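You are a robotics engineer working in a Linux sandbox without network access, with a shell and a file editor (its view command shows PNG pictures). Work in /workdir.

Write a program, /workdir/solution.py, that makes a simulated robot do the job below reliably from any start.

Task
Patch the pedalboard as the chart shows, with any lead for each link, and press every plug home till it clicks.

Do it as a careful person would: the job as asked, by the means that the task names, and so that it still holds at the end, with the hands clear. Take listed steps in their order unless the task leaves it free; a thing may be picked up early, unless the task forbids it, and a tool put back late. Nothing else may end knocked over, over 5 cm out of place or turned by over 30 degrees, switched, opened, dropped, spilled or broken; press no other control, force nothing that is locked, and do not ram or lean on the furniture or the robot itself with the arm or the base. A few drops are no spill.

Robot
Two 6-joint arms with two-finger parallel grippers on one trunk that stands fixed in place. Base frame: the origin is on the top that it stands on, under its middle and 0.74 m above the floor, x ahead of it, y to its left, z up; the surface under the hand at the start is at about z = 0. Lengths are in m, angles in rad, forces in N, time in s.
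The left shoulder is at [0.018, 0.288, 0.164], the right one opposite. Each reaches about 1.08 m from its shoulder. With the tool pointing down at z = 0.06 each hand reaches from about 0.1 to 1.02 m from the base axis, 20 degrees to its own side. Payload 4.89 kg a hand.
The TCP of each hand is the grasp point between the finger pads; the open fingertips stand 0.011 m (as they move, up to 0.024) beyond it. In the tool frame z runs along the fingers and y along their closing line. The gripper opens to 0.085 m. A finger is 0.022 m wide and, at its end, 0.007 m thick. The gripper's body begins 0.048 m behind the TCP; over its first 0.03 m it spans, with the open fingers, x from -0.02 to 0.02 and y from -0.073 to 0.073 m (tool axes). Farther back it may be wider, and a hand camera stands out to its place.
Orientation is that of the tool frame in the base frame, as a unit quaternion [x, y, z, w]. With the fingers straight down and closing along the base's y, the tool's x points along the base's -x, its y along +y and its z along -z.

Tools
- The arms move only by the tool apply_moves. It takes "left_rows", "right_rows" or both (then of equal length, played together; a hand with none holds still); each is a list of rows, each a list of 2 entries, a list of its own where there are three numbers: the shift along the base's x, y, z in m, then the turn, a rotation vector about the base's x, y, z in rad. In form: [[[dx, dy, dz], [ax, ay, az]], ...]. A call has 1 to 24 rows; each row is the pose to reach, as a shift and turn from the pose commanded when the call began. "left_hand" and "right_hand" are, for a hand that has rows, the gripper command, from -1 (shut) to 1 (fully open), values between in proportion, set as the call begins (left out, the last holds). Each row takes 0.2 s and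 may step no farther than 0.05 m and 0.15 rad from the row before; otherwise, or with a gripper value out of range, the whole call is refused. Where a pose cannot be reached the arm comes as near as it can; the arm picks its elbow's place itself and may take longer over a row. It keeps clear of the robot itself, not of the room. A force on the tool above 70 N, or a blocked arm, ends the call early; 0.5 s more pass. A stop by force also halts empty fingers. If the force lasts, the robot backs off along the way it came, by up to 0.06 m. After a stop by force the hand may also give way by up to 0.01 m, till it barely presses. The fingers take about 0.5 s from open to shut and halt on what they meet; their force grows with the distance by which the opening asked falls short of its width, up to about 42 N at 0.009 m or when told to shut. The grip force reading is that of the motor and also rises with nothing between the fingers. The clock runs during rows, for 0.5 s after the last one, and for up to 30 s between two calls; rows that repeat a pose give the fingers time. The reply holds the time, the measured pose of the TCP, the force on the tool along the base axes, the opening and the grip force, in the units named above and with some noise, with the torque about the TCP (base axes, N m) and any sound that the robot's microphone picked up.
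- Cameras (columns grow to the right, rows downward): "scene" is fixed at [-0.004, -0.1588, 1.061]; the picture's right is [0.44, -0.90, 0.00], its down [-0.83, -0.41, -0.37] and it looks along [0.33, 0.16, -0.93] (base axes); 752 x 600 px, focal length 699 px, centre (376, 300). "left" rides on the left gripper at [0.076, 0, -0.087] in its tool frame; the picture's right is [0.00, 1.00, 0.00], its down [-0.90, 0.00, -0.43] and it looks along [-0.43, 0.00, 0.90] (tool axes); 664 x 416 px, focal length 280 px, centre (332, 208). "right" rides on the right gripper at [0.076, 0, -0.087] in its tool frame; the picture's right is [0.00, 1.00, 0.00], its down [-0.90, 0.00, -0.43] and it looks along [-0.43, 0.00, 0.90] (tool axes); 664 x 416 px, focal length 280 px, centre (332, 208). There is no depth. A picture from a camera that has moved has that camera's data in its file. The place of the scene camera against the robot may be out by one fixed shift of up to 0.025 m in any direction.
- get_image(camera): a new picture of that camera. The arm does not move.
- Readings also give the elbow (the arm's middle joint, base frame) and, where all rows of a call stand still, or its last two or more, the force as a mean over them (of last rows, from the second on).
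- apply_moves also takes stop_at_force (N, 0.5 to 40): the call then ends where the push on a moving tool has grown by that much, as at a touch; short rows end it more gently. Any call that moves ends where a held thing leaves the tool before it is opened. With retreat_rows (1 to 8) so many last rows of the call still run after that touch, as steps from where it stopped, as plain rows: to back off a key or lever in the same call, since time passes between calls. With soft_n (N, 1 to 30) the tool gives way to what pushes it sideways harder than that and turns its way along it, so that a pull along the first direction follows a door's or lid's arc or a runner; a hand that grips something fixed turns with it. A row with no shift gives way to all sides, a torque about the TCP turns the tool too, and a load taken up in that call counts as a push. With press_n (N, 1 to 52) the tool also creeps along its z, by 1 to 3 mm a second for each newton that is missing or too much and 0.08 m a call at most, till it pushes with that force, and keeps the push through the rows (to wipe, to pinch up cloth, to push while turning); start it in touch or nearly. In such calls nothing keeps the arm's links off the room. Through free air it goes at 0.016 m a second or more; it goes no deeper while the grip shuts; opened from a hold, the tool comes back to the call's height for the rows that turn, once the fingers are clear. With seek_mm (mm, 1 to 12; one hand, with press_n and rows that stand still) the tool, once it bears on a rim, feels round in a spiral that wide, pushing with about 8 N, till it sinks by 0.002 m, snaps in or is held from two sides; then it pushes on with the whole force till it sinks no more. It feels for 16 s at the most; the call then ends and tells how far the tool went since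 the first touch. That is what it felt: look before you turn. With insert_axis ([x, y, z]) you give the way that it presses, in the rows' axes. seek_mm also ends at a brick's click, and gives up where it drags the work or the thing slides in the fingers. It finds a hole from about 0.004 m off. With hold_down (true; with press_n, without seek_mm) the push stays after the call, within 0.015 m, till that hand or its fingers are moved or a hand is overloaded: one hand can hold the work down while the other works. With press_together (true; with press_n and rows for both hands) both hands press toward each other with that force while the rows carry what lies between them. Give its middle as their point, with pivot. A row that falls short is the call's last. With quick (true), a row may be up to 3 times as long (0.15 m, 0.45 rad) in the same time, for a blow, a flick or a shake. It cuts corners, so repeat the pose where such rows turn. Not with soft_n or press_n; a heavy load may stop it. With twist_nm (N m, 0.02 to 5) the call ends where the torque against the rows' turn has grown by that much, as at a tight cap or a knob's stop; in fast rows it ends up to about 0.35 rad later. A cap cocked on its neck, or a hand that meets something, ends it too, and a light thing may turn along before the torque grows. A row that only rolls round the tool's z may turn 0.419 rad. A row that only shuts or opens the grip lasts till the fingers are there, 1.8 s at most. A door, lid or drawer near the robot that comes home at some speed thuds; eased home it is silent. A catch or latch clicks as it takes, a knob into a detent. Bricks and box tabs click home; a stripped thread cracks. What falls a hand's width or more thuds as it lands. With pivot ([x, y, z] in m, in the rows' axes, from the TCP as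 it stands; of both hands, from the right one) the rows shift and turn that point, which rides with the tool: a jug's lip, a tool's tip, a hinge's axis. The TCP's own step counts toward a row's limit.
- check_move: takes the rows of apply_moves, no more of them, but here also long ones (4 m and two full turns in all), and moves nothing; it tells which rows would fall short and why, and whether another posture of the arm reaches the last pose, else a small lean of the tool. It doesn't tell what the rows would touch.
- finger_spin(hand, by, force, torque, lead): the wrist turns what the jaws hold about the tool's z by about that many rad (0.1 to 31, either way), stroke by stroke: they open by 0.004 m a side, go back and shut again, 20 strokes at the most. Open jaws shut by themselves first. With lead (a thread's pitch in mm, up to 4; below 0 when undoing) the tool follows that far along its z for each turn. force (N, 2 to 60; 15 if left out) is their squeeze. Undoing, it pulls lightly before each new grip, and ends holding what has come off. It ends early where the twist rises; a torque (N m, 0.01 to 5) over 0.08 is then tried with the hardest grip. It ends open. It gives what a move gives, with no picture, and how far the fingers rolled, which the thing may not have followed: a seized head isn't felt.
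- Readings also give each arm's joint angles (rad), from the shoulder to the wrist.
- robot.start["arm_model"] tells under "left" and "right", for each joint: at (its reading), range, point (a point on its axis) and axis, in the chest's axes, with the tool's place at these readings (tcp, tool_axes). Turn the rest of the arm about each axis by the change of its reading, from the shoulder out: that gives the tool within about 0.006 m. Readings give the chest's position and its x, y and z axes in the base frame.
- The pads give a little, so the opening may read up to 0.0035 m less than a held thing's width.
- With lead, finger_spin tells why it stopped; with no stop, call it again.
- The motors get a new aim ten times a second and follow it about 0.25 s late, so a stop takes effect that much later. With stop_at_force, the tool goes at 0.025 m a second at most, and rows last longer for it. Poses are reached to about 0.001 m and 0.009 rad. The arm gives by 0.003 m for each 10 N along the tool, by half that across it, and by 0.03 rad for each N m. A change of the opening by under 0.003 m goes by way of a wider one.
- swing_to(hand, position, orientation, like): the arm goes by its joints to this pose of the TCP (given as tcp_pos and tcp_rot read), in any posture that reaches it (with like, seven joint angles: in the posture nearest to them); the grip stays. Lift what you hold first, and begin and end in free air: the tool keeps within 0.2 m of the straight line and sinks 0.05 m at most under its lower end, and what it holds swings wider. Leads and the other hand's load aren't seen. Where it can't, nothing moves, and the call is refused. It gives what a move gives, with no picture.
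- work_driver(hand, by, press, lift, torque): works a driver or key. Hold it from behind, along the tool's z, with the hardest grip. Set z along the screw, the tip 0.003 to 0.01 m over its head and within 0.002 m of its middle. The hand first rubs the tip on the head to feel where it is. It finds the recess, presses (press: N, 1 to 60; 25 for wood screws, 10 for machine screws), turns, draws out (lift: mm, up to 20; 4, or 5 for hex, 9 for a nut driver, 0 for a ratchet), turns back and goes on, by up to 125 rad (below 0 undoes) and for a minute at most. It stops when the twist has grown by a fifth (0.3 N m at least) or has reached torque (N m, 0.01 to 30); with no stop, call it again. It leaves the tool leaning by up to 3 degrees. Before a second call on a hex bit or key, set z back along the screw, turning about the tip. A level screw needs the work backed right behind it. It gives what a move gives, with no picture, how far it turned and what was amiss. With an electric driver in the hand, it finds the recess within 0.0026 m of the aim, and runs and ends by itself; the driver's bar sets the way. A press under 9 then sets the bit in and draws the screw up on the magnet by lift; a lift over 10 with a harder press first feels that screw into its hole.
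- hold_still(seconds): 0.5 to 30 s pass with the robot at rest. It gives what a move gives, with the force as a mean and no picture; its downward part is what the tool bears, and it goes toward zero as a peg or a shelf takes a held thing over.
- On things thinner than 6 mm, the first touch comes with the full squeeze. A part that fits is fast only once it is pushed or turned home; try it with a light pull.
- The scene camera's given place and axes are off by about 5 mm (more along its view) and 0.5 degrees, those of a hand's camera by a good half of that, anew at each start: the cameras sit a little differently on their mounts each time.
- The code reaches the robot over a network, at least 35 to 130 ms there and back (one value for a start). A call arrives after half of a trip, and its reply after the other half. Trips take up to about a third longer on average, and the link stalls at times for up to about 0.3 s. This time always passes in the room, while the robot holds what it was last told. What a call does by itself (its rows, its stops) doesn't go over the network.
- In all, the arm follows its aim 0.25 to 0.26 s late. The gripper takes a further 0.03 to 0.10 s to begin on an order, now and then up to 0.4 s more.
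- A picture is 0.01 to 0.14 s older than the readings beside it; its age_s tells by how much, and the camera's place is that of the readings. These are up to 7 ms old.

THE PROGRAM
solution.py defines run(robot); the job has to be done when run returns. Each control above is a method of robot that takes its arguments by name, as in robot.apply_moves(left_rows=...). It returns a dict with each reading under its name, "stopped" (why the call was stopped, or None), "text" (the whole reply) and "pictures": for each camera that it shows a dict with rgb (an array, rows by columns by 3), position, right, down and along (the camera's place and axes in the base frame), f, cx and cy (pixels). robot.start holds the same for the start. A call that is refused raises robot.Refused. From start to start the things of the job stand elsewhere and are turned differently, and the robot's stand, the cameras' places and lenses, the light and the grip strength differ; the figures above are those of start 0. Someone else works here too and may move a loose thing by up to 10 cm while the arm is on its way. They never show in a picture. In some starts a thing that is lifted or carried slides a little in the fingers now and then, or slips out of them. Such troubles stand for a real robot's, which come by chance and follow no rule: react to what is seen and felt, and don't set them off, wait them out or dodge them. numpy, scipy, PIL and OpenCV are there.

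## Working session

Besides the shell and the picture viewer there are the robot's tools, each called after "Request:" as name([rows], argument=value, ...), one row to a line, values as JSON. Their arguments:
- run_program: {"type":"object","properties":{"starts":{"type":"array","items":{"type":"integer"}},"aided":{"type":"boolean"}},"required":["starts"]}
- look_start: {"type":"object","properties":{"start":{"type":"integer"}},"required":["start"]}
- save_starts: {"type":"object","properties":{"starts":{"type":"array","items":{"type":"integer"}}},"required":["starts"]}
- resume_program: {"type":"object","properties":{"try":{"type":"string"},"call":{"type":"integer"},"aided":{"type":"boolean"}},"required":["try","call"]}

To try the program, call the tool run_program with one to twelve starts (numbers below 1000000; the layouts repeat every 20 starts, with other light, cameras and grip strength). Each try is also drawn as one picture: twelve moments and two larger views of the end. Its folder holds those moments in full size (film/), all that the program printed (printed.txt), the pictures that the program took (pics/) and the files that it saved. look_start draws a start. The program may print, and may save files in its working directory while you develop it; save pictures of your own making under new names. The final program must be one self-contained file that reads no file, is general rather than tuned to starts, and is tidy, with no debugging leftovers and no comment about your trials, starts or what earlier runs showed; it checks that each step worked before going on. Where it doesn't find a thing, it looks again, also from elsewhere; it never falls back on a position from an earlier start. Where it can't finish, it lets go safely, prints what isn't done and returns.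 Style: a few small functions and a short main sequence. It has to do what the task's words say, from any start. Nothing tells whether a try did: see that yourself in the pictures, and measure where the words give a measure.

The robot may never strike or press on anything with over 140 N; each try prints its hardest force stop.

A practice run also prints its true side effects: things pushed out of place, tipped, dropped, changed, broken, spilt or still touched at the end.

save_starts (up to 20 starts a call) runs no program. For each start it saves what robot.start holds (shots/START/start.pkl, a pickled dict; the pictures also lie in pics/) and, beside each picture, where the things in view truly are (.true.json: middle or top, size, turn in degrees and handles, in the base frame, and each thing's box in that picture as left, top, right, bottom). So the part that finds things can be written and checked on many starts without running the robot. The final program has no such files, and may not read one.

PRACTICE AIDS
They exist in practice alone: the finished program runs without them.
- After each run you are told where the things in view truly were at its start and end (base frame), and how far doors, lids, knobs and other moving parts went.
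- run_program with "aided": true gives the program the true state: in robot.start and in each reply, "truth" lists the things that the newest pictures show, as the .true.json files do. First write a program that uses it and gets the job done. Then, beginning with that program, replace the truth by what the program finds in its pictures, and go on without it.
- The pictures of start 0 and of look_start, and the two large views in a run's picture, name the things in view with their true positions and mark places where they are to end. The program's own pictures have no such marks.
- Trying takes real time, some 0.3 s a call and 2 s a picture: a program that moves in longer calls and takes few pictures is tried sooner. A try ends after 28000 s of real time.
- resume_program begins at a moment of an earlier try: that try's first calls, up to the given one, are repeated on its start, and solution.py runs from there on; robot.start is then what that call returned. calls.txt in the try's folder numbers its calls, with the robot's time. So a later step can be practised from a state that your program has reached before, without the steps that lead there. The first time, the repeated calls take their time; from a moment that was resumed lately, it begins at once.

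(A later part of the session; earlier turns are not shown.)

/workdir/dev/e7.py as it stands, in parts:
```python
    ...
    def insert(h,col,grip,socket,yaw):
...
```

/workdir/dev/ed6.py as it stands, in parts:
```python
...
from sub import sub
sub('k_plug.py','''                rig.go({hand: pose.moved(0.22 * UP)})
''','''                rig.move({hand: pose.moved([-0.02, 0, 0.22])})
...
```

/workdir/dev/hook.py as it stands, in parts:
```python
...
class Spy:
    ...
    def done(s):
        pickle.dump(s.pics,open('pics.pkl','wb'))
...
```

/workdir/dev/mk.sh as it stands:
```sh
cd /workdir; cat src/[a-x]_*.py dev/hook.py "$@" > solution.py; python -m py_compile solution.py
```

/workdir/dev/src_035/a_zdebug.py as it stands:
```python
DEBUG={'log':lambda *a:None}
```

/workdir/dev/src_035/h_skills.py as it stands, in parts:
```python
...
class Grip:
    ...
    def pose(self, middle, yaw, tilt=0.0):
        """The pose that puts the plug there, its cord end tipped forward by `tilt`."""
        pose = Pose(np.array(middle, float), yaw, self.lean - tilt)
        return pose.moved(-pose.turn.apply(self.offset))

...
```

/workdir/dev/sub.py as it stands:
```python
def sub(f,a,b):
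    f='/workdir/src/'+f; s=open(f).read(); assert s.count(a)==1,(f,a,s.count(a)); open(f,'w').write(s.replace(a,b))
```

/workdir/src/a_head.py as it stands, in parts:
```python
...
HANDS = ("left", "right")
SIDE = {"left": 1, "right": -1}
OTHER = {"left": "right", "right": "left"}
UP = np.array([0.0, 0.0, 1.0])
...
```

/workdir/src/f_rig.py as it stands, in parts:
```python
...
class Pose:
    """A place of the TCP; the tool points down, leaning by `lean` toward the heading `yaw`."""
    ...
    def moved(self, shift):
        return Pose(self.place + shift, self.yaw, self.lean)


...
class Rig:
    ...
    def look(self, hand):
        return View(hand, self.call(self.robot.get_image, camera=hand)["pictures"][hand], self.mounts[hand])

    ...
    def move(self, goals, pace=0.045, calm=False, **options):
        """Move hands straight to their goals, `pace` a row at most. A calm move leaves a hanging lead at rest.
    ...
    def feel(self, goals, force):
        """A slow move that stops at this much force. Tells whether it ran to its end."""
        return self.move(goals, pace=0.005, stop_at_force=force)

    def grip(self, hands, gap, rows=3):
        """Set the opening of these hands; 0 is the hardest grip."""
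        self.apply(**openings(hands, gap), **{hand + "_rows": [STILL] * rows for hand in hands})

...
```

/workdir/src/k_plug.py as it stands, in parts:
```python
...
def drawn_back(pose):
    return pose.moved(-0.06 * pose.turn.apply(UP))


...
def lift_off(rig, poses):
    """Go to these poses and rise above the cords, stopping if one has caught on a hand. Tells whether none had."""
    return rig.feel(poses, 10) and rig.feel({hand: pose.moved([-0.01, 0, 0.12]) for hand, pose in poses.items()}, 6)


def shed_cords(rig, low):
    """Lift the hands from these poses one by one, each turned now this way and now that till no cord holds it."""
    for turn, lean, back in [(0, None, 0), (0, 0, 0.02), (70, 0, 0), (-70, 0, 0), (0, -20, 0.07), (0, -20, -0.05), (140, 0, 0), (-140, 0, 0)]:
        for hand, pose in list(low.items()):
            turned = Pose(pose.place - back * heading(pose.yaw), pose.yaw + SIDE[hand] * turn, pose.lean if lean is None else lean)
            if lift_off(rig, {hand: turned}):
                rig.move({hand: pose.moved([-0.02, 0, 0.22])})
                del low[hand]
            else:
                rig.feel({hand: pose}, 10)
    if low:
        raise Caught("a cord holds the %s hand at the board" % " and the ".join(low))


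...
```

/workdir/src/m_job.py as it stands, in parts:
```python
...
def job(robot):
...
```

Request:
run_program(starts=[15,17,3,8,12,6], aided=true)

```text
start 15: the program ran to its end; ended at 881 s after 569 calls; force stops 0; side effects: none; picture: runs/036_start15/film.png
truly, at the start (base frame, m): red jack plug middle [0.185, 0.45, 0.007], turned -69.0 degrees; red jack plug middle [0.201, 0.409, 0.007], turned -69.0 degrees; yellow patch lead middle [0.502, 0.358, 0.003]; purple patch lead middle [0.414, -0.194, 0.003]; purple jack plug middle [0.297, -0.165, 0.007], turned -93.0 degrees; purple jack plug middle [0.294, -0.209, 0.007], turned -93.0 degrees; grey patch lead middle [0.407, -0.265, 0.003]; grey jack plug middle [0.289, -0.243, 0.007], turned -90.0 degrees; grey jack plug middle [0.288, -0.286, 0.007], turned -90.0 degrees; pink patch lead middle [0.292, -0.322, 0.003]; pink jack plug middle [0.17, -0.325, 0.007], turned -75.0 degrees; pink jack plug middle [0.181, -0.368, 0.007], turned -75.0 degrees; patch chart middle [0.638, 0.161, 0.133], turned -98.0 degrees; valve shield middle [0.47, 0.588, 0.029], turned -90.0 degrees; pedalboard middle [0.354, 0.083, 0.039], turned -107.0 degrees
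truly, at the end (base frame, m): red patch lead middle [0.403, 0.15, 0.171]; red jack plug middle [0.391, 0.055, 0.071], turned -39.0 degrees; red jack plug middle [0.446, 0.236, 0.071], turned 155.0 degrees; yellow patch lead middle [0.435, 0.088, 0.166]; yellow jack plug middle [0.436, 0.203, 0.071], turned 155.0 degrees; yellow jack plug middle [0.378, 0.012, 0.071], turned -42.0 degrees; purple patch lead middle [0.405, -0.023, 0.112]; purple jack plug middle [0.401, 0.087, 0.071], turned -179.0 degrees; purple jack plug middle [0.345, -0.095, 0.071], turned -16.0 degrees; grey patch lead middle [0.413, 0.023, 0.165]; grey jack plug middle [0.355, -0.062, 0.071], turned -12.0 degrees; grey jack plug middle [0.414, 0.129, 0.071], turned -175.0 degrees; pink patch lead middle [0.421, 0.066, 0.171]; pink jack plug middle [0.368, -0.02, 0.071], turned -9.0 degrees; pink jack plug middle [0.423, 0.162, 0.071], turned 178.0 degrees
Trying again: a plug sits badly in the fingers

start 17: the program ran to its end; ended at 938 s after 607 calls; force stops 0; side effects: none; picture: runs/036_start17/film.png
truly, at the start (base frame, m): red patch lead middle [0.544, 0.388, 0.003]; red jack plug middle [0.447, 0.461, 0.007], turned -116.0 degrees; red jack plug middle [0.427, 0.421, 0.007], turned -116.0 degrees; yellow patch lead middle [0.31, 0.324, 0.003]; yellow jack plug middle [0.189, 0.314, 0.007], turned -75.0 degrees; yellow jack plug middle [0.2, 0.271, 0.007], turned -75.0 degrees; purple patch lead middle [0.318, -0.172, 0.003]; purple jack plug middle [0.198, -0.15, 0.007], turned -90.0 degrees; purple jack plug middle [0.198, -0.194, 0.007], turned -90.0 degrees; grey patch lead middle [0.545, -0.261, 0.003]; grey jack plug middle [0.431, -0.222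, 0.007], turned -98.0 degrees; grey jack plug middle [0.425, -0.265, 0.007], turned -98.0 degrees; pink patch lead middle [0.281, -0.411, 0.003]; pink jack plug middle [0.192, -0.329, 0.007], turned -122.0 degrees; pink jack plug middle [0.169, -0.367, 0.007], turned -122.0 degrees; patch chart middle [0.659, 0.116, 0.133], turned -93.0 degrees
truly, at the end (base frame, m): red patch lead middle [0.395, 0.18, 0.172]; red jack plug middle [0.406, 0.083, 0.071], turned -41.0 degrees; red jack plug middle [0.412, 0.273, 0.071], turned 142.0 degrees; yellow patch lead middle [0.377, 0.1, 0.143]; yellow jack plug middle [0.404, 0.006, 0.071], turned -6.0 degrees; yellow jack plug middle [0.41, 0.195, 0.071], turned 173.0 degrees; purple patch lead middle [0.414, 0.022, 0.176]; purple jack plug middle [0.401, -0.073, 0.071], turned 12.0 degrees; purple jack plug middle [0.407, 0.117, 0.071], turned -164.0 degrees; grey patch lead middle [0.408, 0.053, 0.111]; grey jack plug middle [0.402, -0.039, 0.071], turned 3.0 degrees; grey jack plug middle [0.409, 0.161, 0.071], turned -161.0 degrees; pink patch lead middle [0.412, 0.142, 0.172]; pink jack plug middle [0.404, 0.039, 0.071], turned 10.0 degrees; pink jack plug middle [0.411, 0.239, 0.071], turned -158.0 degrees
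real stop 340 dict_keys(['right'])
Trying again: a plug sits badly in the fingers

start 3: the program ran to its end; ended at 902 s after 612 calls; force stops 0; side effects: none; picture: runs/036_start3/film.png
truly, at the start (base frame, m): red patch lead middle [0.454, 0.375, 0.003]; red jack plug middle [0.335, 0.399, 0.007], turned -90.0 degrees; red jack plug middle [0.335, 0.355, 0.007], turned -90.0 degrees; yellow patch lead middle [0.221, 0.245, 0.003]; yellow jack plug middle [0.11, 0.196, 0.007], turned -56.0 degrees; yellow jack plug middle [0.135, 0.159, 0.007], turned -56.0 degrees; purple patch lead middle [0.222, -0.244, 0.003]; purple jack plug middle [0.129, -0.168, 0.007], turned -121.0 degrees; purple jack plug middle [0.106, -0.205, 0.007], turned -121.0 degrees; grey patch lead middle [0.413, -0.39, 0.003]; grey jack plug middle [0.334, -0.298, 0.007], turned -129.0 degrees; grey jack plug middle [0.306, -0.333, 0.007], turned -129.0 degrees; pink patch lead middle [0.282, -0.358, 0.003]; pink jack plug middle [0.2, -0.269, 0.007], turned -126.0 degrees; pink jack plug middle [0.174, -0.305, 0.007], turned -126.0 degrees; patch chart middle [0.529, 0.1, 0.133], turned -85.0 degrees
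truly, at the end (base frame, m): red patch lead middle [0.332, 0.075, 0.164]; red jack plug middle [0.325, -0.027, 0.071], turned -11.0 degrees; red jack plug middle [0.353, 0.171, 0.071], turned -170.0 degrees; yellow patch lead middle [0.362, -0.058, 0.134]; yellow jack plug middle [0.309, -0.138, 0.071], turned -28.0 degrees; yellow jack plug middle [0.336, 0.05, 0.071], turned 169.0 degrees; purple patch lead middle [0.35, 0.106, 0.177]; purple jack plug middle [0.331, 0.017, 0.071], turned 1.0 degrees; purple jack plug middle [0.357, 0.205, 0.071], turned 166.0 degrees; grey patch lead middle [0.339, -0.009, 0.138]; grey jack plug middle [0.314, -0.104, 0.071], turned -1.0 degrees; grey jack plug middle [0.342, 0.094, 0.071], turned -169.0 degrees; pink patch lead middle [0.386, 0.029, 0.14]; pink jack plug middle [0.347, 0.127, 0.071], turned -166.0 degrees; pink jack plug middle [0.32, -0.061, 0.071], turned 0.0 degrees; patch chart middle [0.529, 0.1, 0.133], turned -85.0 degrees
Trying again: a plug sits badly in the fingers

start 8: the program ran to its end; ended at 854 s after 549 calls; force stops 0; side effects: none; picture: runs/036_start8/film.png
truly, at the start (base frame, m): red patch lead middle [0.504, 0.5, 0.003]; red jack plug middle [0.385, 0.471, 0.007], turned -63.0 degrees; red jack plug middle [0.405, 0.432, 0.007], turned -63.0 degrees; yellow patch lead middle [0.42, 0.329, 0.003]; yellow jack plug middle [0.308, 0.375, 0.007], turned -102.0 degrees; yellow jack plug middle [0.299, 0.332, 0.007], turned -102.0 degrees; purple patch lead middle [0.335, -0.13, 0.003]; purple jack plug middle [0.215, -0.112, 0.007], turned -90.0 degrees; purple jack plug middle [0.217, -0.156, 0.007], turned -88.0 degrees; grey patch lead middle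 [0.425, -0.255, 0.003]; grey jack plug middle [0.306, -0.235, 0.007], turned -89.0 degrees; grey jack plug middle [0.307, -0.279, 0.007], turned -89.0 degrees; pink patch lead middle [0.304, -0.365, 0.003]; pink jack plug middle [0.192, -0.318, 0.007], turned -102.0 degrees; pink jack plug middle [0.183, -0.361, 0.007], turned -102.0 degrees; patch chart middle [0.656, 0.173, 0.133], turned -94.0 degrees
truly, at the end (base frame, m): red patch lead middle [0.443, 0.113, 0.158]; red jack plug middle [0.443, 0.012, 0.071], turned -25.0 degrees; red jack plug middle [0.467, 0.21, 0.071], turned 149.0 degrees; yellow patch lead middle [0.502, 0.139, 0.156]; yellow jack plug middle [0.471, 0.244, 0.071], turned -173.0 degrees; yellow jack plug middle [0.448, 0.055, 0.071], turned -51.0 degrees; purple patch lead middle [0.466, -0.007, 0.171]; purple jack plug middle [0.43, -0.1, 0.071], turned 2.0 degrees; purple jack plug middle [0.453, 0.089, 0.071], turned 171.0 degrees; grey patch lead middle [0.404, 0.034, 0.122]; grey jack plug middle [0.434, -0.066, 0.071], turned -2.0 degrees; grey jack plug middle [0.458, 0.133, 0.071], turned -166.0 degrees; pink patch lead middle [0.422, 0.075, 0.121]; pink jack plug middle [0.439, -0.022, 0.071], turned -1.0 degrees; pink jack plug middle [0.462, 0.167, 0.071], turned -165.0 degrees
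real stop 324 dict_keys(['right'])

start 12: the program ran to its end; ended at 865 s after 555 calls; force stops 0; side effects: none; picture: runs/036_start12/film.png
truly, at the start (base frame, m): red patch lead middle [0.473, 0.422, 0.003]; red jack plug middle [0.352, 0.408, 0.007], turned -73.0 degrees; red jack plug middle [0.365, 0.366, 0.007], turned -73.0 degrees; yellow patch lead middle [0.341, 0.397, 0.003]; yellow jack plug middle [0.234, 0.34, 0.007], turned -52.0 degrees; yellow jack plug middle [0.261, 0.305, 0.007], turned -52.0 degrees; purple patch lead middle [0.372, -0.21, 0.005]; purple jack plug middle [0.26, -0.182, 0.009], turned 67.0 degrees; purple jack plug middle [0.256, -0.227, 0.007], turned 106.0 degrees; grey patch lead middle [0.365, -0.33, 0.007]; grey jack plug middle [0.247, -0.314, 0.007], turned 79.0 degrees; grey jack plug middle [0.254, -0.354, 0.008], turned 109.0 degrees; pink patch lead middle [0.332, -0.515, 0.003]; pink jack plug middle [0.25, -0.426, 0.007], turned -127.0 degrees; pink jack plug middle [0.224, -0.461, 0.007], turned -127.0 degrees; patch chart middle [0.602, -0.042, 0.133], turned -94.0 degrees
truly, at the end (base frame, m): red patch lead middle [0.329, 0.092, 0.163]; red jack plug middle [0.337, -0.008, 0.071], turned -15.0 degrees; red jack plug middle [0.326, 0.192, 0.071], turned -175.0 degrees; yellow patch lead middle [0.357, 0.131, 0.172]; yellow jack plug middle [0.323, 0.226, 0.071], turned -129.0 degrees; yellow jack plug middle [0.334, 0.036, 0.071], turned -25.0 degrees; purple patch lead middle [0.355, 0.05, 0.169]; purple jack plug middle [0.328, 0.148, 0.071], turned 32.0 degrees; purple jack plug middle [0.339, -0.042, 0.071], turned -170.0 degrees; grey patch lead middle [0.37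, -0.029, 0.113]; grey jack plug middle [0.344, -0.12, 0.071], turned 180.0 degrees; grey jack plug middle [0.333, 0.07, 0.071], turned 44.0 degrees; pink patch lead middle [0.354, 0.015, 0.172]; pink jack plug middle [0.342, -0.085, 0.071], turned 10.0 degrees; pink jack plug middle [0.33, 0.114, 0.071], turned -161.0 degrees

start 6: the program ran to its end; ended at 892 s after 581 calls; force stops 0; side effects: none; picture: runs/036_start6/film.png
truly, at the start (base frame, m): red patch lead middle [0.338, 0.453, 0.003]; red jack plug middle [0.222, 0.489, 0.007], turned -96.0 degrees; red jack plug middle [0.217, 0.445, 0.007], turned -96.0 degrees; yellow patch lead middle [0.483, 0.355, 0.003]; yellow jack plug middle [0.367, 0.388, 0.007], turned -95.0 degrees; yellow jack plug middle [0.363, 0.344, 0.007], turned -95.0 degrees; purple patch lead middle [0.45, -0.187, 0.003]; purple jack plug middle [0.333, -0.156, 0.007], turned -94.0 degrees; purple jack plug middle [0.33, -0.2, 0.007], turned -95.0 degrees; pink patch lead middle [0.296, -0.287, 0.003]; pink jack plug middle [0.176, -0.273, 0.007], turned -86.0 degrees; pink jack plug middle [0.179, -0.317, 0.007], turned -86.0 degrees; patch chart middle [0.651, 0.064, 0.133], turned -84.0 degrees; pedalboard middle [0.384, 0.083, 0.039], turned -99.0 degrees
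truly, at the end (base frame, m): red patch lead middle [0.423, 0.155, 0.17]; red jack plug middle [0.424, 0.059, 0.071], turned -32.0 degrees; red jack plug middle [0.454, 0.247, 0.071], turned 165.0 degrees; yellow patch lead middle [0.469, 0.099, 0.159]; yellow jack plug middle [0.448, 0.214, 0.071], turned -176.0 degrees; yellow jack plug middle [0.418, 0.016, 0.071], turned -51.0 degrees; purple patch lead middle [0.47, 0.033, 0.142]; purple jack plug middle [0.436, 0.137, 0.071], turned -147.0 degrees; purple jack plug middle [0.406, -0.061, 0.071], turned -22.0 degrees; grey patch lead middle [0.443, 0.0, 0.098]; grey jack plug middle [0.4, -0.095, 0.071], turned 180.0 degrees; grey jack plug middle [0.43, 0.093, 0.071], turned 104.0 degrees; pink patch lead middle [0.461, 0.076, 0.165]; pink jack plug middle [0.413, -0.018, 0.071], turned -3.0 degrees; pink jack plug middle [0.442, 0.17, 0.071], turned -167.0 degrees
Trying again: a plug sits badly in the fingers
```

```bash
cd /workdir; for s in 17:340 8:324; do n=${s#*:}; f=runs/036_start${s%:*}/log.txt; awk -v n=$n '$1>=n-7 && $1<=n+5' $f | sed -E 's/the commanded pose (is now the measured one|now lies on the row.s line, as far along as the tool got)//g; s/the force on the tool//g; s/\["?stopped[^|]*//' | cut -c1-250; echo; done; grep -h " inward" runs/036*/log.txt | cut -d' ' -f4- | sort | uniq -c; grep -c seek_mm runs/036*/log.txt; grep -h " depth" runs/036*/log.txt | grep -v home | awk '{printf "%s%.0f ", ($4=="sought"?"s":""), $NF*1000}'
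```

```text
333 t493.4 r651 lift_off apply_moves {'right_rows': 7, 'stop_at_force': 10}   | r [ 0.3624 -0.0037  0.1466] F[0.2, -0.3, 0.6] g0.0252
334 t495.4 r652 lift_off apply_moves {'right_rows': 7, 'stop_at_force': 6}   | r [ 0.3622 -0.0041  0.1762] F[-0.1, 0.1, 0.5] g0.0259
335 t497.5 r653 shed_cords apply_moves {'right_rows': 7, 'stop_at_force': 10}   | r [ 0.3621 -0.0042  0.1465] F[-0.2, -0.2, -0.8] g0.0252
336 t499.2 r653 lift_off apply_moves {'right_rows': 5, 'stop_at_force': 10}   | r [ 0.3422 -0.0086  0.1464] F[0.2, 0.3, -0.3] g0.0254
337 t501.2 r655 lift_off apply_moves {'right_rows': 7, 'stop_at_force': 6}   | r [ 0.3421 -0.0083  0.1757] F[0.1, -0.1, 0.2] g0.0254
338 t503.5 r656 shed_cords apply_moves {'right_rows': 8, 'stop_at_force': 10}   | r [ 0.3618 -0.0037  0.1469] F[-0.5, -0.6, 0.2] g0.0253
339 t506.3 r659 lift_off apply_moves {'right_rows': 11, 'stop_at_force': 10}   | r [ 0.362  -0.0037  0.1465] F[-0.4, 0.5, 0.0] g0.0253
340 t508.1 r661 lift_off apply_moves {'right_rows': 7, 'stop_at_force': 6} stopped in row 6 (right hand):  changed by as much as was asked;  | r [ 0.3612 -0.0044  0.1589] F[-0.2, 0.4, -4.1] g0.0253
341 t511.2 r667 shed_cords apply_moves {'right_rows': 11, 'stop_at_force': 10} stopped in row 11 (right hand):  changed by as much as was asked;  | r [ 0.3662 -0.0035  0.143 ] F[3.3, 1.0, -4.1] g0.0253
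342 t514.1 r671 lift_off apply_moves {'right_rows': 11, 'stop_at_force': 10}   | r [ 0.3612 -0.0041  0.148 ] F[-1.0, -1.1, 0.2] g0.0253
343 t516.2 r674 lift_off apply_moves {'right_rows': 7, 'stop_at_force': 6}   | r [ 0.3607 -0.0042  0.1774] F[0.6, 0.1, 0.6] g0.0259
344 t519.1 r677 shed_cords apply_moves {'right_rows': 11, 'stop_at_force': 10}   | r [ 0.3607 -0.0042  0.148 ] F[0.9, 0.5, -0.4] g0.0252
345 t522.5 r678 lift_off apply_moves {'right_rows': 14, 'stop_at_force': 10}   | r [ 0.2926 -0.0196  0.1472] F[-0.1, -0.1, -0.9] g0.0252

317 t456.5 r637 lift_off apply_moves {'right_rows': 7, 'stop_at_force': 10}   | r [ 0.3927 -0.0275  0.1441] F[-0.3, -0.1, 0.3] g0.0248
318 t458.5 r638 lift_off apply_moves {'right_rows': 7, 'stop_at_force': 6}   | r [ 0.3926 -0.0278  0.1742] F[0.1, 0.0, 0.6] g0.0248
319 t460.5 r639 shed_cords apply_moves {'right_rows': 7, 'stop_at_force': 10}   | r [ 0.393  -0.028   0.1445] F[0.2, 0.0, -0.6] g0.0248
320 t462.4 r640 lift_off apply_moves {'right_rows': 6, 'stop_at_force': 10}   | r [ 0.3725 -0.0305  0.1446] F[0.0, 0.7, 0.0] g0.0248
321 t464.4 r641 lift_off apply_moves {'right_rows': 7, 'stop_at_force': 6}   | r [ 0.3731 -0.0308  0.1742] F[1.0, 0.0, 0.0] g0.0248
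322 t466.7 r642 shed_cords apply_moves {'right_rows': 8, 'stop_at_force': 10}   | r [ 0.3927 -0.0282  0.1443] F[-0.2, -1.0, -0.2] g0.0248
323 t469.4 r645 lift_off apply_moves {'right_rows': 11, 'stop_at_force': 10}   | r [ 0.3922 -0.0278  0.1439] F[-0.4, 0.1, -0.2] g0.0248
324 t471.3 r648 lift_off apply_moves {'right_rows': 7, 'stop_at_force': 6} stopped in row 6 (right hand):  changed by as much as was asked;  | r [ 0.3926 -0.0277  0.1588] F[-0.4, 0.1, -4.0] g0.0242
325 t474.3 r653 shed_cords apply_moves {'right_rows': 11, 'stop_at_force': 10} stopped in row 11 (right hand):  changed by as much as was asked;  | r [ 0.3949 -0.0292  0.1429] F[4.2, -0.7, -4.9] g0.0241
326 t477.2 r658 lift_off apply_moves {'right_rows': 12, 'stop_at_force': 10}   | r [ 0.3918 -0.0275  0.1456] F[0.5, 0.1, 0.0] g0.0246
327 t479.2 r662 lift_off apply_moves {'right_rows': 7, 'stop_at_force': 6}   | r [ 0.3912 -0.0279  0.1761] F[0.3, -0.8, -0.1] g0.0246
328 t482.0 r664 shed_cords apply_moves {'right_rows': 11, 'stop_at_force': 10}   | r [ 0.3908 -0.0279  0.1469] F[-0.6, 0.3, -1.2] g0.0246
329 t485.6 r666 lift_off apply_moves {'right_rows': 15, 'stop_at_force': 10}   | r [ 0.3219 -0.0375  0.1458] F[-0.6, -0.7, -0.6] g0.0246

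      2 inward (-15, 30) 0.015
      2 inward (0, 15) 0.015
     25 inward (15, 15) 0.015
      1 inward (45, 0) 0.015
runs/036_start12/log.txt:0
runs/036_start15/log.txt:2
runs/036_start17/log.txt:0
runs/036_start3/log.txt:0
runs/036_start6/log.txt:0
runs/036_start8/log.txt:0
11 11 11 11 12 11 11 2 11 11 11 1 1 s17 11 2 2 s18 10 12 11 10 10 11 12 2 11 12 11 11 11 12 11 11 11 11 10 12 2 12 11 10 10 11 12 11 12 10 11 10 2 12 11 9 12 12 10 11 11 12 12 11 11 11 12 10 11 11 
```

```bash
cd /workdir; python - <<'E'
import sys; sys.path.insert(0,'dev')
from sub import sub
sub('k_plug.py','[(0, None, 0), (0, 0, 0.02), (70, 0, 0), (-70, 0, 0), (0, -20, 0.07), (0, -20, -0.05), (140, 0, 0), (-140, 0, 0)]','[(0, None, 0), (-70, 0, 0), (70, 0, 0), (0, -20, 0.07), (-130, 0, 0), (130, 0, 0)]')
E
cat > dev/shedtest2.py <<'E'
def back_off(rig):
    """turn one hand outward till a cord hooks on it, then leave as usual"""
    rig.grips.clear(); rig.grip(HANDS, 0.025)
    low = {hand: drawn_back(rig.pose[hand]) for hand in HANDS}
    DEBUG['k']=DEBUG.get('k',0)+1
    if DEBUG['k']>1 and rig.feel(low,10):
        hand='right' if DEBUG['k']<5 else 'left'; o=OTHER[hand]
        if lift_off(rig,{o:low[o]}):
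            rig.move({o:low.pop(o).moved([-0.02,SIDE[o]*0.05,0.22])}); p=low[hand]
            for turn in (70,50,90,-70):
                t=Pose(p.place,p.yaw+SIDE[hand]*turn,0)
                ok=rig.feel({hand:t},10) and rig.feel({hand:t.moved(0.04*UP)},6)
                ok2=rig.feel({hand:p},10)
                if not (ok and ok2): print('hooked',DEBUG['k'],hand,turn,ok,ok2,rig.robot.n); rig.look(hand); rig.robot.get_image(camera='scene'); break
    if lift_off(rig, low):
        rig.move({hand: pose.moved([-0.02, 0, 0.22]) for hand, pose in low.items()})
    else:
        n=rig.robot.n; shed_cords(rig, low); print('shed',n,rig.robot.n)
def run(robot):
    robot=Spy(robot); DEBUG['log']=robot.log
    try: job(robot)
    finally:
        robot.done(); pickle.dump(DEBUG.get('calib'),open('calib.pkl','wb'))
E
sh dev/mk.sh dev/shedtest2.py
```

```text
(no output)
```

Request:
run_program(starts=[17,8,3,1,5,10], aided=true)

```text
start 17: the program ran to its end; ended at 835 s after 563 calls; force stops 0; side effects: none; picture: runs/037_start17/film.png
truly, at the start (base frame, m): red patch lead middle [0.544, 0.388, 0.003]; red jack plug middle [0.447, 0.461, 0.007], turned -116.0 degrees; red jack plug middle [0.427, 0.421, 0.007], turned -116.0 degrees; yellow patch lead middle [0.31, 0.324, 0.003]; yellow jack plug middle [0.189, 0.314, 0.007], turned -75.0 degrees; yellow jack plug middle [0.2, 0.271, 0.007], turned -75.0 degrees; purple patch lead middle [0.318, -0.172, 0.003]; purple jack plug middle [0.198, -0.15, 0.007], turned -90.0 degrees; purple jack plug middle [0.198, -0.194, 0.007], turned -90.0 degrees; grey patch lead middle [0.545, -0.261, 0.003]; grey jack plug middle [0.431, -0.222, 0.007], turned -98.0 degrees; grey jack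 plug middle [0.425, -0.265, 0.007], turned -98.0 degrees; pink patch lead middle [0.281, -0.411, 0.003]; pink jack plug middle [0.192, -0.329, 0.007], turned -122.0 degrees; pink jack plug middle [0.169, -0.367, 0.007], turned -122.0 degrees; patch chart middle [0.659, 0.116, 0.133], turned -93.0 degrees
truly, at the end (base frame, m): red patch lead middle [0.388, 0.18, 0.171]; red jack plug middle [0.405, 0.083, 0.071], turned -40.0 degrees; red jack plug middle [0.412, 0.273, 0.071], turned 141.0 degrees; yellow patch lead middle [0.386, 0.093, 0.123]; yellow jack plug middle [0.403, 0.005, 0.071], turned -2.0 degrees; yellow jack plug middle [0.409, 0.195, 0.071], turned 167.0 degrees; purple patch lead middle [0.398, 0.024, 0.164]; purple jack plug middle [0.4, -0.073, 0.071], turned 7.0 degrees; purple jack plug middle [0.407, 0.117, 0.072], turned -161.0 degrees; grey patch lead middle [0.408, 0.07, 0.163]; grey jack plug middle [0.401, -0.039, 0.071], turned 13.0 degrees; grey jack plug middle [0.408, 0.161, 0.071], turned -167.0 degrees; pink patch lead middle [0.406, 0.141, 0.172]; pink jack plug middle [0.404, 0.039, 0.071], turned 18.0 degrees; pink jack plug middle [0.41, 0.239, 0.071], turned -155.0 degrees
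hooked 3 right 70 False False 314
shed 318 325
Trying again: a plug sits badly in the fingers

start 8: the program ran to its end; ended at 667 s after 460 calls; force stops 0; side effects: patch red is still touched; patch purple is still touched; patch pink is still touched; picture: runs/037_start8/film.png
truly, at the start (base frame, m): red patch lead middle [0.504, 0.5, 0.003]; red jack plug middle [0.385, 0.471, 0.007], turned -63.0 degrees; red jack plug middle [0.405, 0.432, 0.007], turned -63.0 degrees; yellow patch lead middle [0.42, 0.329, 0.003]; yellow jack plug middle [0.308, 0.375, 0.007], turned -102.0 degrees; yellow jack plug middle [0.299, 0.332, 0.007], turned -102.0 degrees; purple patch lead middle [0.335, -0.13, 0.003]; purple jack plug middle [0.215, -0.112, 0.007], turned -90.0 degrees; purple jack plug middle [0.217, -0.156, 0.007], turned -88.0 degrees; grey patch lead middle [0.425, -0.255, 0.003]; grey jack plug middle [0.306, -0.235, 0.007], turned -89.0 degrees; grey jack plug middle [0.307, -0.279, 0.007], turned -89.0 degrees; pink patch lead middle [0.304, -0.365, 0.003]; pink jack plug middle [0.192, -0.318, 0.007], turned -102.0 degrees; pink jack plug middle [0.183, -0.361, 0.007], turned -102.0 degrees; patch chart middle [0.656, 0.173, 0.133], turned -94.0 degrees
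truly, at the end (base frame, m): red patch lead middle [0.41, 0.109, 0.162]; red jack plug middle [0.41, 0.006, 0.071], turned -40.0 degrees; red jack plug middle [0.459, 0.2, 0.071], turned 155.0 degrees; yellow patch lead middle [0.42, 0.329, 0.003]; yellow jack plug middle [0.308, 0.375, 0.007], turned -102.0 degrees; yellow jack plug middle [0.299, 0.332, 0.007], turned -102.0 degrees; purple patch lead middle [0.396, -0.014, 0.179]; purple jack plug middle [0.382, -0.102, 0.072], turned -6.0 degrees; purple jack plug middle [0.429, 0.081, 0.071], turned 161.0 degrees; grey patch lead middle [0.368, 0.034, 0.141]; grey jack plug middle [0.39, -0.07, 0.071], turned -3.0 degrees; grey jack plug middle [0.44, 0.124, 0.071], turned -177.0 degrees; pink patch lead middle [0.406, 0.068, 0.134]; pink jack plug middle [0.401, -0.027, 0.071], turned -12.0 degrees; pink jack plug middle [0.448, 0.157, 0.071], turned -169.0 degrees; pedalboard middle [0.382, 0.076, 0.039], turned -104.0 degrees
hooked 3 right 70 False False 330
shed 334 341
hooked 4 right -70 False True 440
Not done: the hands are not clear, as a cord holds the right hand at the board.
Not done: OUT of pedal 1 to IN of pedal 3, counted from the left.

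start 3: the program ran to its end; ended at 774 s after 578 calls; force stops 0; side effects: none; picture: runs/037_start3/film.png
truly, at the start (base frame, m): red patch lead middle [0.454, 0.375, 0.003]; red jack plug middle [0.335, 0.399, 0.007], turned -90.0 degrees; red jack plug middle [0.335, 0.355, 0.007], turned -90.0 degrees; yellow patch lead middle [0.221, 0.245, 0.003]; yellow jack plug middle [0.11, 0.196, 0.007], turned -56.0 degrees; yellow jack plug middle [0.135, 0.159, 0.007], turned -56.0 degrees; purple patch lead middle [0.222, -0.244, 0.003]; purple jack plug middle [0.129, -0.168, 0.007], turned -121.0 degrees; purple jack plug middle [0.106, -0.205, 0.007], turned -121.0 degrees; grey patch lead middle [0.413, -0.39, 0.003]; grey jack plug middle [0.334, -0.298, 0.007], turned -129.0 degrees; grey jack plug middle [0.306, -0.333, 0.007], turned -129.0 degrees; pink patch lead middle [0.282, -0.358, 0.003]; pink jack plug middle [0.2, -0.269, 0.007], turned -126.0 degrees; pink jack plug middle [0.174, -0.305, 0.007], turned -126.0 degrees; patch chart middle [0.529, 0.1, 0.133], turned -85.0 degrees
truly, at the end (base frame, m): red patch lead middle [0.306, 0.03, 0.131]; red jack plug middle [0.323, -0.061, 0.071], turned -29.0 degrees; red jack plug middle [0.347, 0.127, 0.071], turned 179.0 degrees; yellow patch lead middle [0.33, -0.045, 0.113]; yellow jack plug middle [0.312, -0.138, 0.071], turned -27.0 degrees; yellow jack plug middle [0.337, 0.05, 0.071], turned 172.0 degrees; purple patch lead middle [0.349, 0.11, 0.175]; purple jack plug middle [0.333, 0.016, 0.071], turned 22.0 degrees; purple jack plug middle [0.358, 0.205, 0.071], turned -141.0 degrees; grey patch lead middle [0.32, -0.01, 0.106]; grey jack plug middle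 [0.317, -0.105, 0.071], turned -3.0 degrees; grey jack plug middle [0.343, 0.094, 0.071], turned -167.0 degrees; pink patch lead middle [0.391, 0.068, 0.135]; pink jack plug middle [0.353, 0.171, 0.071], turned -140.0 degrees; pink jack plug middle [0.327, -0.027, 0.071], turned -24.0 degrees; patch chart middle [0.529, 0.1, 0.133], turned -85.0 degrees
hooked 2 right 70 False True 203
shed 207 214

start 1: the program crashed; ended at 1663 s after 1560 calls; force stops 0; side effects: none; picture: runs/037_start1/film.png
truly, at the start (base frame, m): red patch lead middle [0.24, 0.268, 0.038]; red jack plug middle [0.152, 0.329, 0.007], turned -114.0 degrees; yellow patch lead middle [0.359, 0.416, 0.003]; yellow jack plug middle [0.239, 0.404, 0.007], turned -74.0 degrees; yellow jack plug middle [0.251, 0.362, 0.007], turned -74.0 degrees; purple patch lead middle [0.241, -0.01, 0.003]; grey patch lead middle [0.356, -0.203, 0.003]; grey jack plug middle [0.24, -0.238, 0.007], turned -63.0 degrees; grey jack plug middle [0.26, -0.277, 0.007], turned -63.0 degrees; pink patch lead middle [0.448, -0.405, 0.003]; pink jack plug middle [0.343, -0.344, 0.007], turned -110.0 degrees; pink jack plug middle [0.329, -0.386, 0.007], turned -110.0 degrees; patch chart middle [0.596, -0.04, 0.133], turned -83.0 degrees; pedalboard middle [0.308, 0.105, 0.039], turned -87.0 degrees
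truly, at the end (base frame, m): red patch lead middle [0.394, 0.189, 0.12]; red jack plug middle [0.342, 0.28, 0.071], turned 119.0 degrees; red jack plug middle [0.352, 0.09, 0.071], turned 48.0 degrees; yellow patch lead middle [0.399, 0.148, 0.124]; yellow jack plug middle [0.344, 0.246, 0.071], turned -140.0 degrees; yellow jack plug middle [0.354, 0.046, 0.071], turned -23.0 degrees; purple patch lead middle [0.337, 0.036, 0.116]; purple jack plug middle [0.36, -0.065, 0.071], turned 12.0 degrees; purple jack plug middle [0.35, 0.125, 0.071], turned -159.0 degrees; grey patch lead middle [0.357, 0.065, 0.106]; grey jack plug middle [0.358, -0.032, 0.071], turned 10.0 degrees; grey jack plug middle [0.348, 0.168, 0.071], turned -145.0 degrees; pink patch lead middle [0.334, 0.107, 0.109]; pink jack plug middle [0.356, 0.012, 0.071], turned 28.0 degrees; pink jack plug middle [0.346, 0.202, 0.071], turned -160.0 degrees; pedalboard middle [0.307, 0.105, 0.039], turned -87.0 degrees
 call
    return control(**orders)
  File "solution.py", line 1403, in call
    *[ '| %s %s F%s g%.4f'%(h[0],np.array(r[h+'_tcp_pos']),r[h+'_ft_force'],r[h+'_finger_gap']) for h in hs if h+'_tcp_pos' in r])
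       ~~~~~~~~~~~~~~~~~~~^~~~~~~~~~~~~~~~~~~~~~~~~~~~~~~~~~~~~~~~~~~~~~~~~~~~~~~~~~~~~~~~~~~~~
    return array2string(a, max_line_width, precision, suppress_small, ' ', "")
    return _array2string(a, options, separator, prefix)
    return f(self, *args, **kwargs)
    format_function = _get_format_function(data, **options)
    return formatdict['float']()
           ~~~~~~~~~~~~~~~~~~~^^
    'float': lambda: FloatingFormat(
                     ~~~~~~~~~~~~~~^
        data, precision, floatmode, suppress, sign, legacy=legacy),
        ^^^^^^^^^^^^^^^^^^^^^^^^^^^^^^^^^^^^^^^^^^^^^^^^^^^^^^^^^^
    self.fillFormat(data)
    ~~~~~~~~~~~~~~~^^^^^^
    max_val = np.max(abs_non_zero)
    return _wrapreduction(a, np.maximum, 'max', axis, None, out,
                          keepdims=keepdims, initial=initial, where=where)
RecursionError: maximum recursion depth exceeded

start 5: the program ran to its end; ended at 855 s after 562 calls; force stops 0; side effects: none; picture: runs/037_start5/film.png
truly, at the start (base frame, m): red patch lead middle [0.382, 0.429, 0.003]; red jack plug middle [0.261, 0.44, 0.007], turned -84.0 degrees; red jack plug middle [0.265, 0.396, 0.007], turned -84.0 degrees; yellow patch lead middle [0.319, 0.339, 0.003]; yellow jack plug middle [0.198, 0.344, 0.007], turned -82.0 degrees; yellow jack plug middle [0.204, 0.301, 0.007], turned -82.0 degrees; purple patch lead middle [0.285, -0.165, 0.003]; purple jack plug middle [0.167, -0.131, 0.007], turned -93.0 degrees; purple jack plug middle [0.165, -0.174, 0.007], turned -93.0 degrees; grey patch lead middle [0.281, -0.364, 0.003]; grey jack plug middle [0.181, -0.305, 0.007], turned -119.0 degrees; grey jack plug middle [0.16, -0.344, 0.007], turned -119.0 degrees; pink patch lead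 middle [0.456, -0.399, 0.003]; pink jack plug middle [0.335, -0.404, 0.007], turned -77.0 degrees; pink jack plug middle [0.345, -0.447, 0.007], turned -77.0 degrees; patch chart middle [0.583, 0.018, 0.133], turned -98.0 degrees
truly, at the end (base frame, m): red patch lead middle [0.409, -0.025, 0.14]; red jack plug middle [0.361, -0.122, 0.071], turned -19.0 degrees; red jack plug middle [0.365, 0.068, 0.071], turned 171.0 degrees; yellow patch lead middle [0.41, 0.005, 0.15]; yellow jack plug middle [0.366, 0.112, 0.071], turned -163.0 degrees; yellow jack plug middle [0.362, -0.088, 0.071], turned -43.0 degrees; purple patch lead middle [0.412, 0.052, 0.151]; purple jack plug middle [0.367, 0.146, 0.071], turned -141.0 degrees; purple jack plug middle [0.363, -0.044, 0.071], turned -8.0 degrees; grey patch lead middle [0.337, 0.129, 0.157]; grey jack plug middle [0.364, 0.035, 0.071], turned 30.0 degrees; grey jack plug middle [0.369, 0.224, 0.071], turned -141.0 degrees; pink patch lead middle [0.411, 0.086, 0.149]; pink jack plug middle [0.368, 0.19, 0.071], turned -173.0 degrees; pink jack plug middle [0.363, -0.01, 0.071], turned -1.0 degrees
Trying again: a plug sits badly in the fingers

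start 10: the program ran to its end; ended at 797 s after 551 calls; force stops 0; side effects: none; picture: runs/037_start10/film.png
truly, at the start (base frame, m): red patch lead middle [0.316, 0.444, 0.003]; red jack plug middle [0.199, 0.476, 0.007], turned -95.0 degrees; red jack plug middle [0.196, 0.433, 0.007], turned -95.0 degrees; yellow patch lead middle [0.432, 0.369, 0.003]; yellow jack plug middle [0.312, 0.389, 0.007], turned -89.0 degrees; yellow jack plug middle [0.313, 0.345, 0.007], turned -89.0 degrees; purple patch lead middle [0.302, -0.203, 0.003]; purple jack plug middle [0.193, -0.149, 0.007], turned -106.0 degrees; purple jack plug middle [0.181, -0.191, 0.007], turned -106.0 degrees; grey patch lead middle [0.541, -0.259, 0.005]; grey jack plug middle [0.42, -0.246, 0.007], turned -85.0 degrees; grey jack plug middle [0.425, -0.291, 0.007], turned -85.0 degrees; pink patch lead middle [0.466, -0.325, 0.003]; pink jack plug middle [0.355, -0.355, 0.007], turned -60.0 degrees; pink jack plug middle [0.364, -0.399, 0.007], turned -63.0 degrees; patch chart middle [0.647, 0.067, 0.133], turned -92.0 degrees
truly, at the end (base frame, m): red patch lead middle [0.349, 0.17, 0.165]; red jack plug middle [0.364, 0.074, 0.071], turned -27.0 degrees; red jack plug middle [0.377, 0.263, 0.071], turned -157.0 degrees; yellow patch lead middle [0.408, 0.118, 0.159]; yellow jack plug middle [0.375, 0.229, 0.071], turned -155.0 degrees; yellow jack plug middle [0.361, 0.03, 0.071], turned -46.0 degrees; purple patch lead middle [0.402, 0.052, 0.159]; purple jack plug middle [0.369, 0.152, 0.071], turned -145.0 degrees; purple jack plug middle [0.355, -0.048, 0.071], turned -4.0 degrees; grey patch lead middle [0.404, 0.011, 0.158]; grey jack plug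 middle [0.353, -0.082, 0.071], turned -5.0 degrees; grey jack plug middle [0.366, 0.108, 0.071], turned -156.0 degrees; pink patch lead middle [0.401, 0.094, 0.163]; pink jack plug middle [0.358, -0.004, 0.071], turned 1.0 degrees; pink jack plug middle [0.371, 0.186, 0.071], turned -164.0 degrees
Trying again: a plug sits badly in the fingers
```

```bash
cd /workdir; F='s/the commanded pose (is now the measured one|now lies on the row.s line, as far along as the tool got)//g; s/the force on the tool//g; s/\["?stopped[^|]*//; s/apply_moves//; s/changed by as much as was asked//'; awk '$1>=424' runs/037_start8/log.txt | sed -E "$F" | cut -c1-200; echo; grep -n "out of reach" runs/037_start1/log.txt | head -3 | cut -c1-400; grep -c "out of reach" runs/037_start1/log.txt; ls runs/037_start8/pics | tail -12 | tr '\n' ' '
```

```text
424 t588.7 r905 back_off  {'left_rows': 13, 'right_rows': 13, 'stop_at_force': 10}   | l [0.4181 0.2301 0.1363] F[-0.1, -0.1, 0.0] g0.0250 | r [0.408  0.0074 0.1451] F[-0.2, -0.6, 0.8] g0.0249
425 t589.5 r906 lift_off  {'left_rows': 1, 'stop_at_force': 10}   | l [0.419  0.2294 0.1401] F[-0.6, -0.1, -0.7] g0.0250
426 t592.7 r907 lift_off  {'left_rows': 13, 'stop_at_force': 6}   | l [0.4143 0.2291 0.1993] F[-0.1, -0.3, 0.7] g0.0250
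427 t595.9 r908 lift_off  {'left_rows': 13, 'stop_at_force': 6}   | l [0.4088 0.2297 0.2592] F[1.1, -0.3, -0.6] g0.0250
428 t597.1 r909 back_off  {'left_rows': 3}   | l [0.398  0.2793 0.3608] F[0.6, 0.6, 0.1] g0.0243
429 t599.9 r913 back_off  {'right_rows': 11, 'stop_at_force': 10}   | r [0.4073 0.0071 0.1494] F[0.4, 1.0, 0.0] g0.0249
430 t602.3 r917 back_off  {'right_rows': 9, 'stop_at_force': 6}   | r [0.4068 0.0066 0.1888] F[-0.8, -0.4, 0.4] g0.0249
431 t605.1 r919 back_off  {'right_rows': 11, 'stop_at_force': 10}   | r [0.4071 0.0066 0.1496] F[-1.0, -1.0, -1.0] g0.0249
432 t607.3 r922 back_off  {'right_rows': 8, 'stop_at_force': 10}   | r [0.4075 0.0071 0.149 ] F[0.0, -0.8, 0.1] g0.0249
433 t609.7 r925 back_off  {'right_rows': 9, 'stop_at_force': 6}   | r [0.4072 0.007  0.1896] F[-0.5, -0.2, -0.2] g0.0249
434 t612.1 r926 back_off  {'right_rows': 9, 'stop_at_force': 10}   | r [0.4068 0.0072 0.1486] F[-0.5, 0.2, -0.3] g0.0249
435 t615.3 r931 back_off  {'right_rows': 13, 'stop_at_force': 10}   | r [0.4066 0.0065 0.1487] F[-0.3, -0.1, 0.0] g0.0249
436 t617.7 r935 back_off  {'right_rows': 9, 'stop_at_force': 6}   | r [0.4067 0.0068 0.1889] F[0.8, 0.0, 0.3] g0.0249
437 t620.9 r938 back_off  {'right_rows': 13, 'stop_at_force': 10}   | r [0.4066 0.0071 0.1487] F[0.1, -0.2, 0.0] g0.0249
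438 t623.7 r941 back_off  {'right_rows': 11, 'stop_at_force': 10}   | r [0.4071 0.007  0.149 ] F[0.0, -0.6, 0.6] g0.0249
439 t625.5 r944 back_off  {'right_rows': 9, 'stop_at_force': 6} stopped in row 6 (right hand):  ;  | r [0.4065 0.0066 0.1653] F[-1.1, 0.2, -3.8] g0.0244
440 t628.4 r948 back_off  {'right_rows': 11, 'stop_at_force': 10}   | r [0.4083 0.0073 0.1489] F[2.2, 0.8, -2.5] g0.0244
441 t628.4 r950 pic right back_off
442 t628.4 r951 pic scene back_off
443 t629.4 r952 lift_off  {'right_rows': 1, 'stop_at_force': 10}   | r [0.4084 0.0074 0.1491] F[2.7, 1.0, -3.2] g0.0244
444 t630.6 r954 lift_off  {'right_rows': 13, 'stop_at_force': 6} stopped in row 3 (right hand):  ;  | r [0.409  0.0074 0.1525] F[3.8, 0.9, -5.2] g0.0240
445 t631.4 r956 lift_off  {'right_rows': 1, 'stop_at_force': 10}   | r [0.4065 0.0069 0.1495] F[1.4, 1.3, -2.9] g0.0242
446 t632.6 r958 lift_off  {'right_rows': 13, 'stop_at_force': 6} stopped in row 3 (right hand):  ;  | r [0.4066 0.0075 0.1519] F[3.4, 0.2, -4.7] g0.0239
447 t633.4 r959 shed_cords  {'right_rows': 1, 'stop_at_force': 10}   | r [0.4068 0.0064 0.1493] F[2.0, 0.1, -2.7] g0.0243
448 t636.2 r964 lift_off  {'right_rows': 11, 'stop_at_force': 10}   | r [0.4069 0.0066 0.1505] F[-0.4, 0.1, -0.1] g0.0249
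449 t637.9 r967 lift_off  {'right_rows': 13, 'stop_at_force': 6} stopped in row 6 (right hand):  ;  | r [0.4047 0.0071 0.1659] F[-0.5, 0.5, -4.3] g0.0243
450 t640.7 r973 shed_cords  {'right_rows': 11, 'stop_at_force': 10}   | r [0.4083 0.0059 0.1493] F[1.9, 0.3, -4.1] g0.0243
451 t643.0 r979 lift_off  {'right_rows': 11, 'stop_at_force': 10} stopped in row 8 (right hand):  ;  | r [0.4082 0.0041 0.1441] F[-0.1, -0.9, -4.4] g0.0237
452 t644.8 r983 shed_cords  {'right_rows': 6, 'stop_at_force': 10}   | r [0.4075 0.007  0.1507] F[-1.3, 0.2, -0.1] g0.0244
453 t648.4 r991 lift_off  {'right_rows': 15, 'stop_at_force': 10}   | r [ 0.3383 -0.0022  0.151 ] F[1.4, -0.3, -1.5] g0.0244
454 t649.6 r994 lift_off  {'right_rows': 13, 'stop_at_force': 6} stopped in row 3 (right hand):  ;  | r [ 0.3378 -0.0025  0.1533] F[1.0, -0.7, -3.6] g0.0244
455 t653.2 r1001 shed_cords  {'right_rows': 15, 'stop_at_force': 10}   | r [0.4072 0.0078 0.1499] F[-0.2, 0.4, 0.4] g0.0244
456 t657.4 r1010 lift_off  {'right_rows': 18, 'stop_at_force': 10}   | r [0.4067 0.0076 0.15  ] F[0.2, -2.6, -1.8] g0.0248
457 t658.6 r1013 lift_off  {'right_rows': 13, 'stop_at_force': 6} stopped in row 3 (right hand):  ;  | r [0.4061 0.0068 0.1527] F[-0.8, -2.4, -4.1] g0.0244
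458 t662.8 r1021 shed_cords  {'right_rows': 18, 'stop_at_force': 10}   | r [0.4082 0.0082 0.1503] F[-0.1, 0.3, 0.1] g0.0250
459 t664.8 r1025 lift_off  {'right_rows': 18, 'stop_at_force': 10} stopped in row 7 (right hand):  ;  | r [0.4093 0.0063 0.1462] F[1.3, -1.2, -5.2] g0.0238
460 t666.6 r1029 shed_cords  {'right_rows': 6, 'stop_at_force': 10}   | r [0.4071 0.007  0.1501] F[0.2, -0.8, -0.8] g0.0243

697:583 t826.6 r1259 back_off apply_moves {'left_rows': 13, 'right_rows': 13, 'stop_at_force': 10}  ['right hand out of reach, approached as far as the arm can: row 12 (row 12: the arm would meet the other arm; short by 0.004 m and 0.0 rad)'] | l [0.3274 0.323  0.1402] F[-0.1, -0.6, -0.4] g0.0243 | r [0.3048 0.1002 0.1318] F[0.3, -0.3, 0.5] g0.0242
698:584 t827.5 r1259 lift_off apply_moves {'right_rows': 2, 'stop_at_force': 10}  ['right hand out of reach, approached as far as the arm can: row 1 (row 1: the arm would meet the other arm; short by 0.004 m and 0.0 rad)'] | r [0.3049 0.1002 0.1317] F[-0.3, -0.7, 0.1] g0.0242
699:585 t828.3 r1260 lift_off apply_moves {'right_rows': 13, 'stop_at_force': 6}  ['right hand out of reach, approached as far as the arm can: row 1 (row 1: the arm would meet the other arm; short by 0.005 m and 0.0 rad)'] | r [0.3049 0.1002 0.1317] F[0.3, 0.3, 0.4] g0.0242
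977
443_right.json 443_right.png 445_left.json 445_left.png 452_left.json 452_left.png 453_right.json 453_right.png 489_right.json 489_right.png 490_scene.json 490_scene.png 
```

View /workdir/runs/037_start8/film.png

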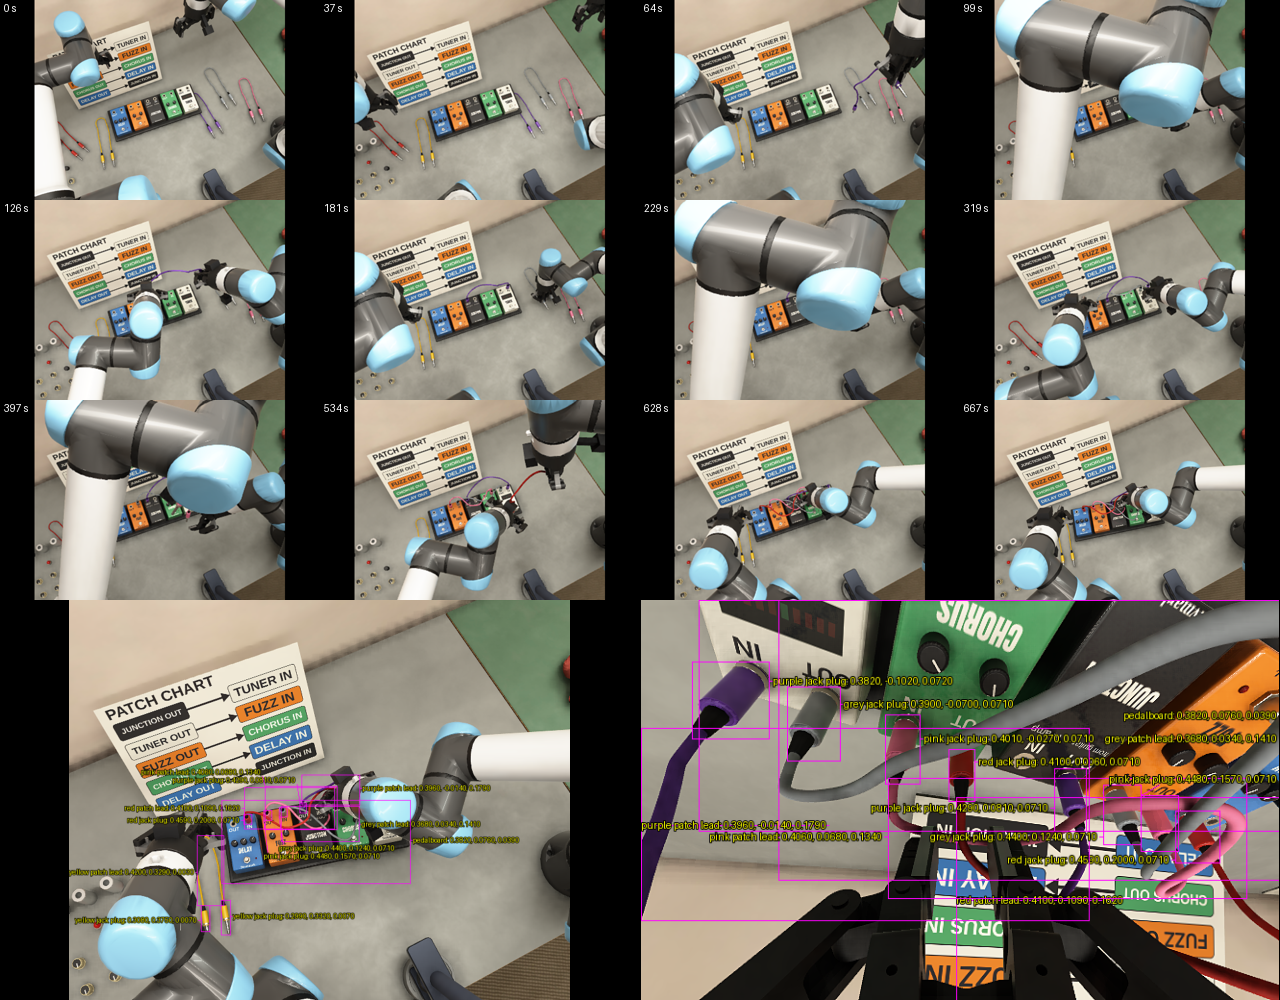

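```bash
cd /workdir; python - <<'E'
import glob,re,cv2,numpy as np
ims=[]
for run in ['037_start17','037_start8','037_start3']:
    fs=sorted(glob.glob('runs/%s/pics/*_scene.png'%run),key=lambda f:int(f.split('/')[-1].split('_')[0]))
    for f in fs:
        n=int(f.split('/')[-1].split('_')[0])
        if n==0: continue
        g='runs/%s/pics/%03d_right.png'%(run,n-1); print(f,g)
        a=cv2.imread(g); b=cv2.imread(f)
        b=cv2.resize(b[220:428,330:662],(664,416),interpolation=cv2.INTER_CUBIC)
        a=(255*(a/255.)**0.7).astype(np.uint8); b=(255*(b/255.)**0.7).astype(np.uint8)
        ims.append(np.hstack([a,b]))
cv2.imwrite('dev/a.png',np.vstack(ims))
E
```

```text
runs/037_start17/pics/357_scene.png runs/037_start17/pics/356_right.png
runs/037_start8/pics/374_scene.png runs/037_start8/pics/373_right.png
runs/037_start8/pics/490_scene.png runs/037_start8/pics/489_right.png
runs/037_start3/pics/237_scene.png runs/037_start3/pics/236_right.png
```

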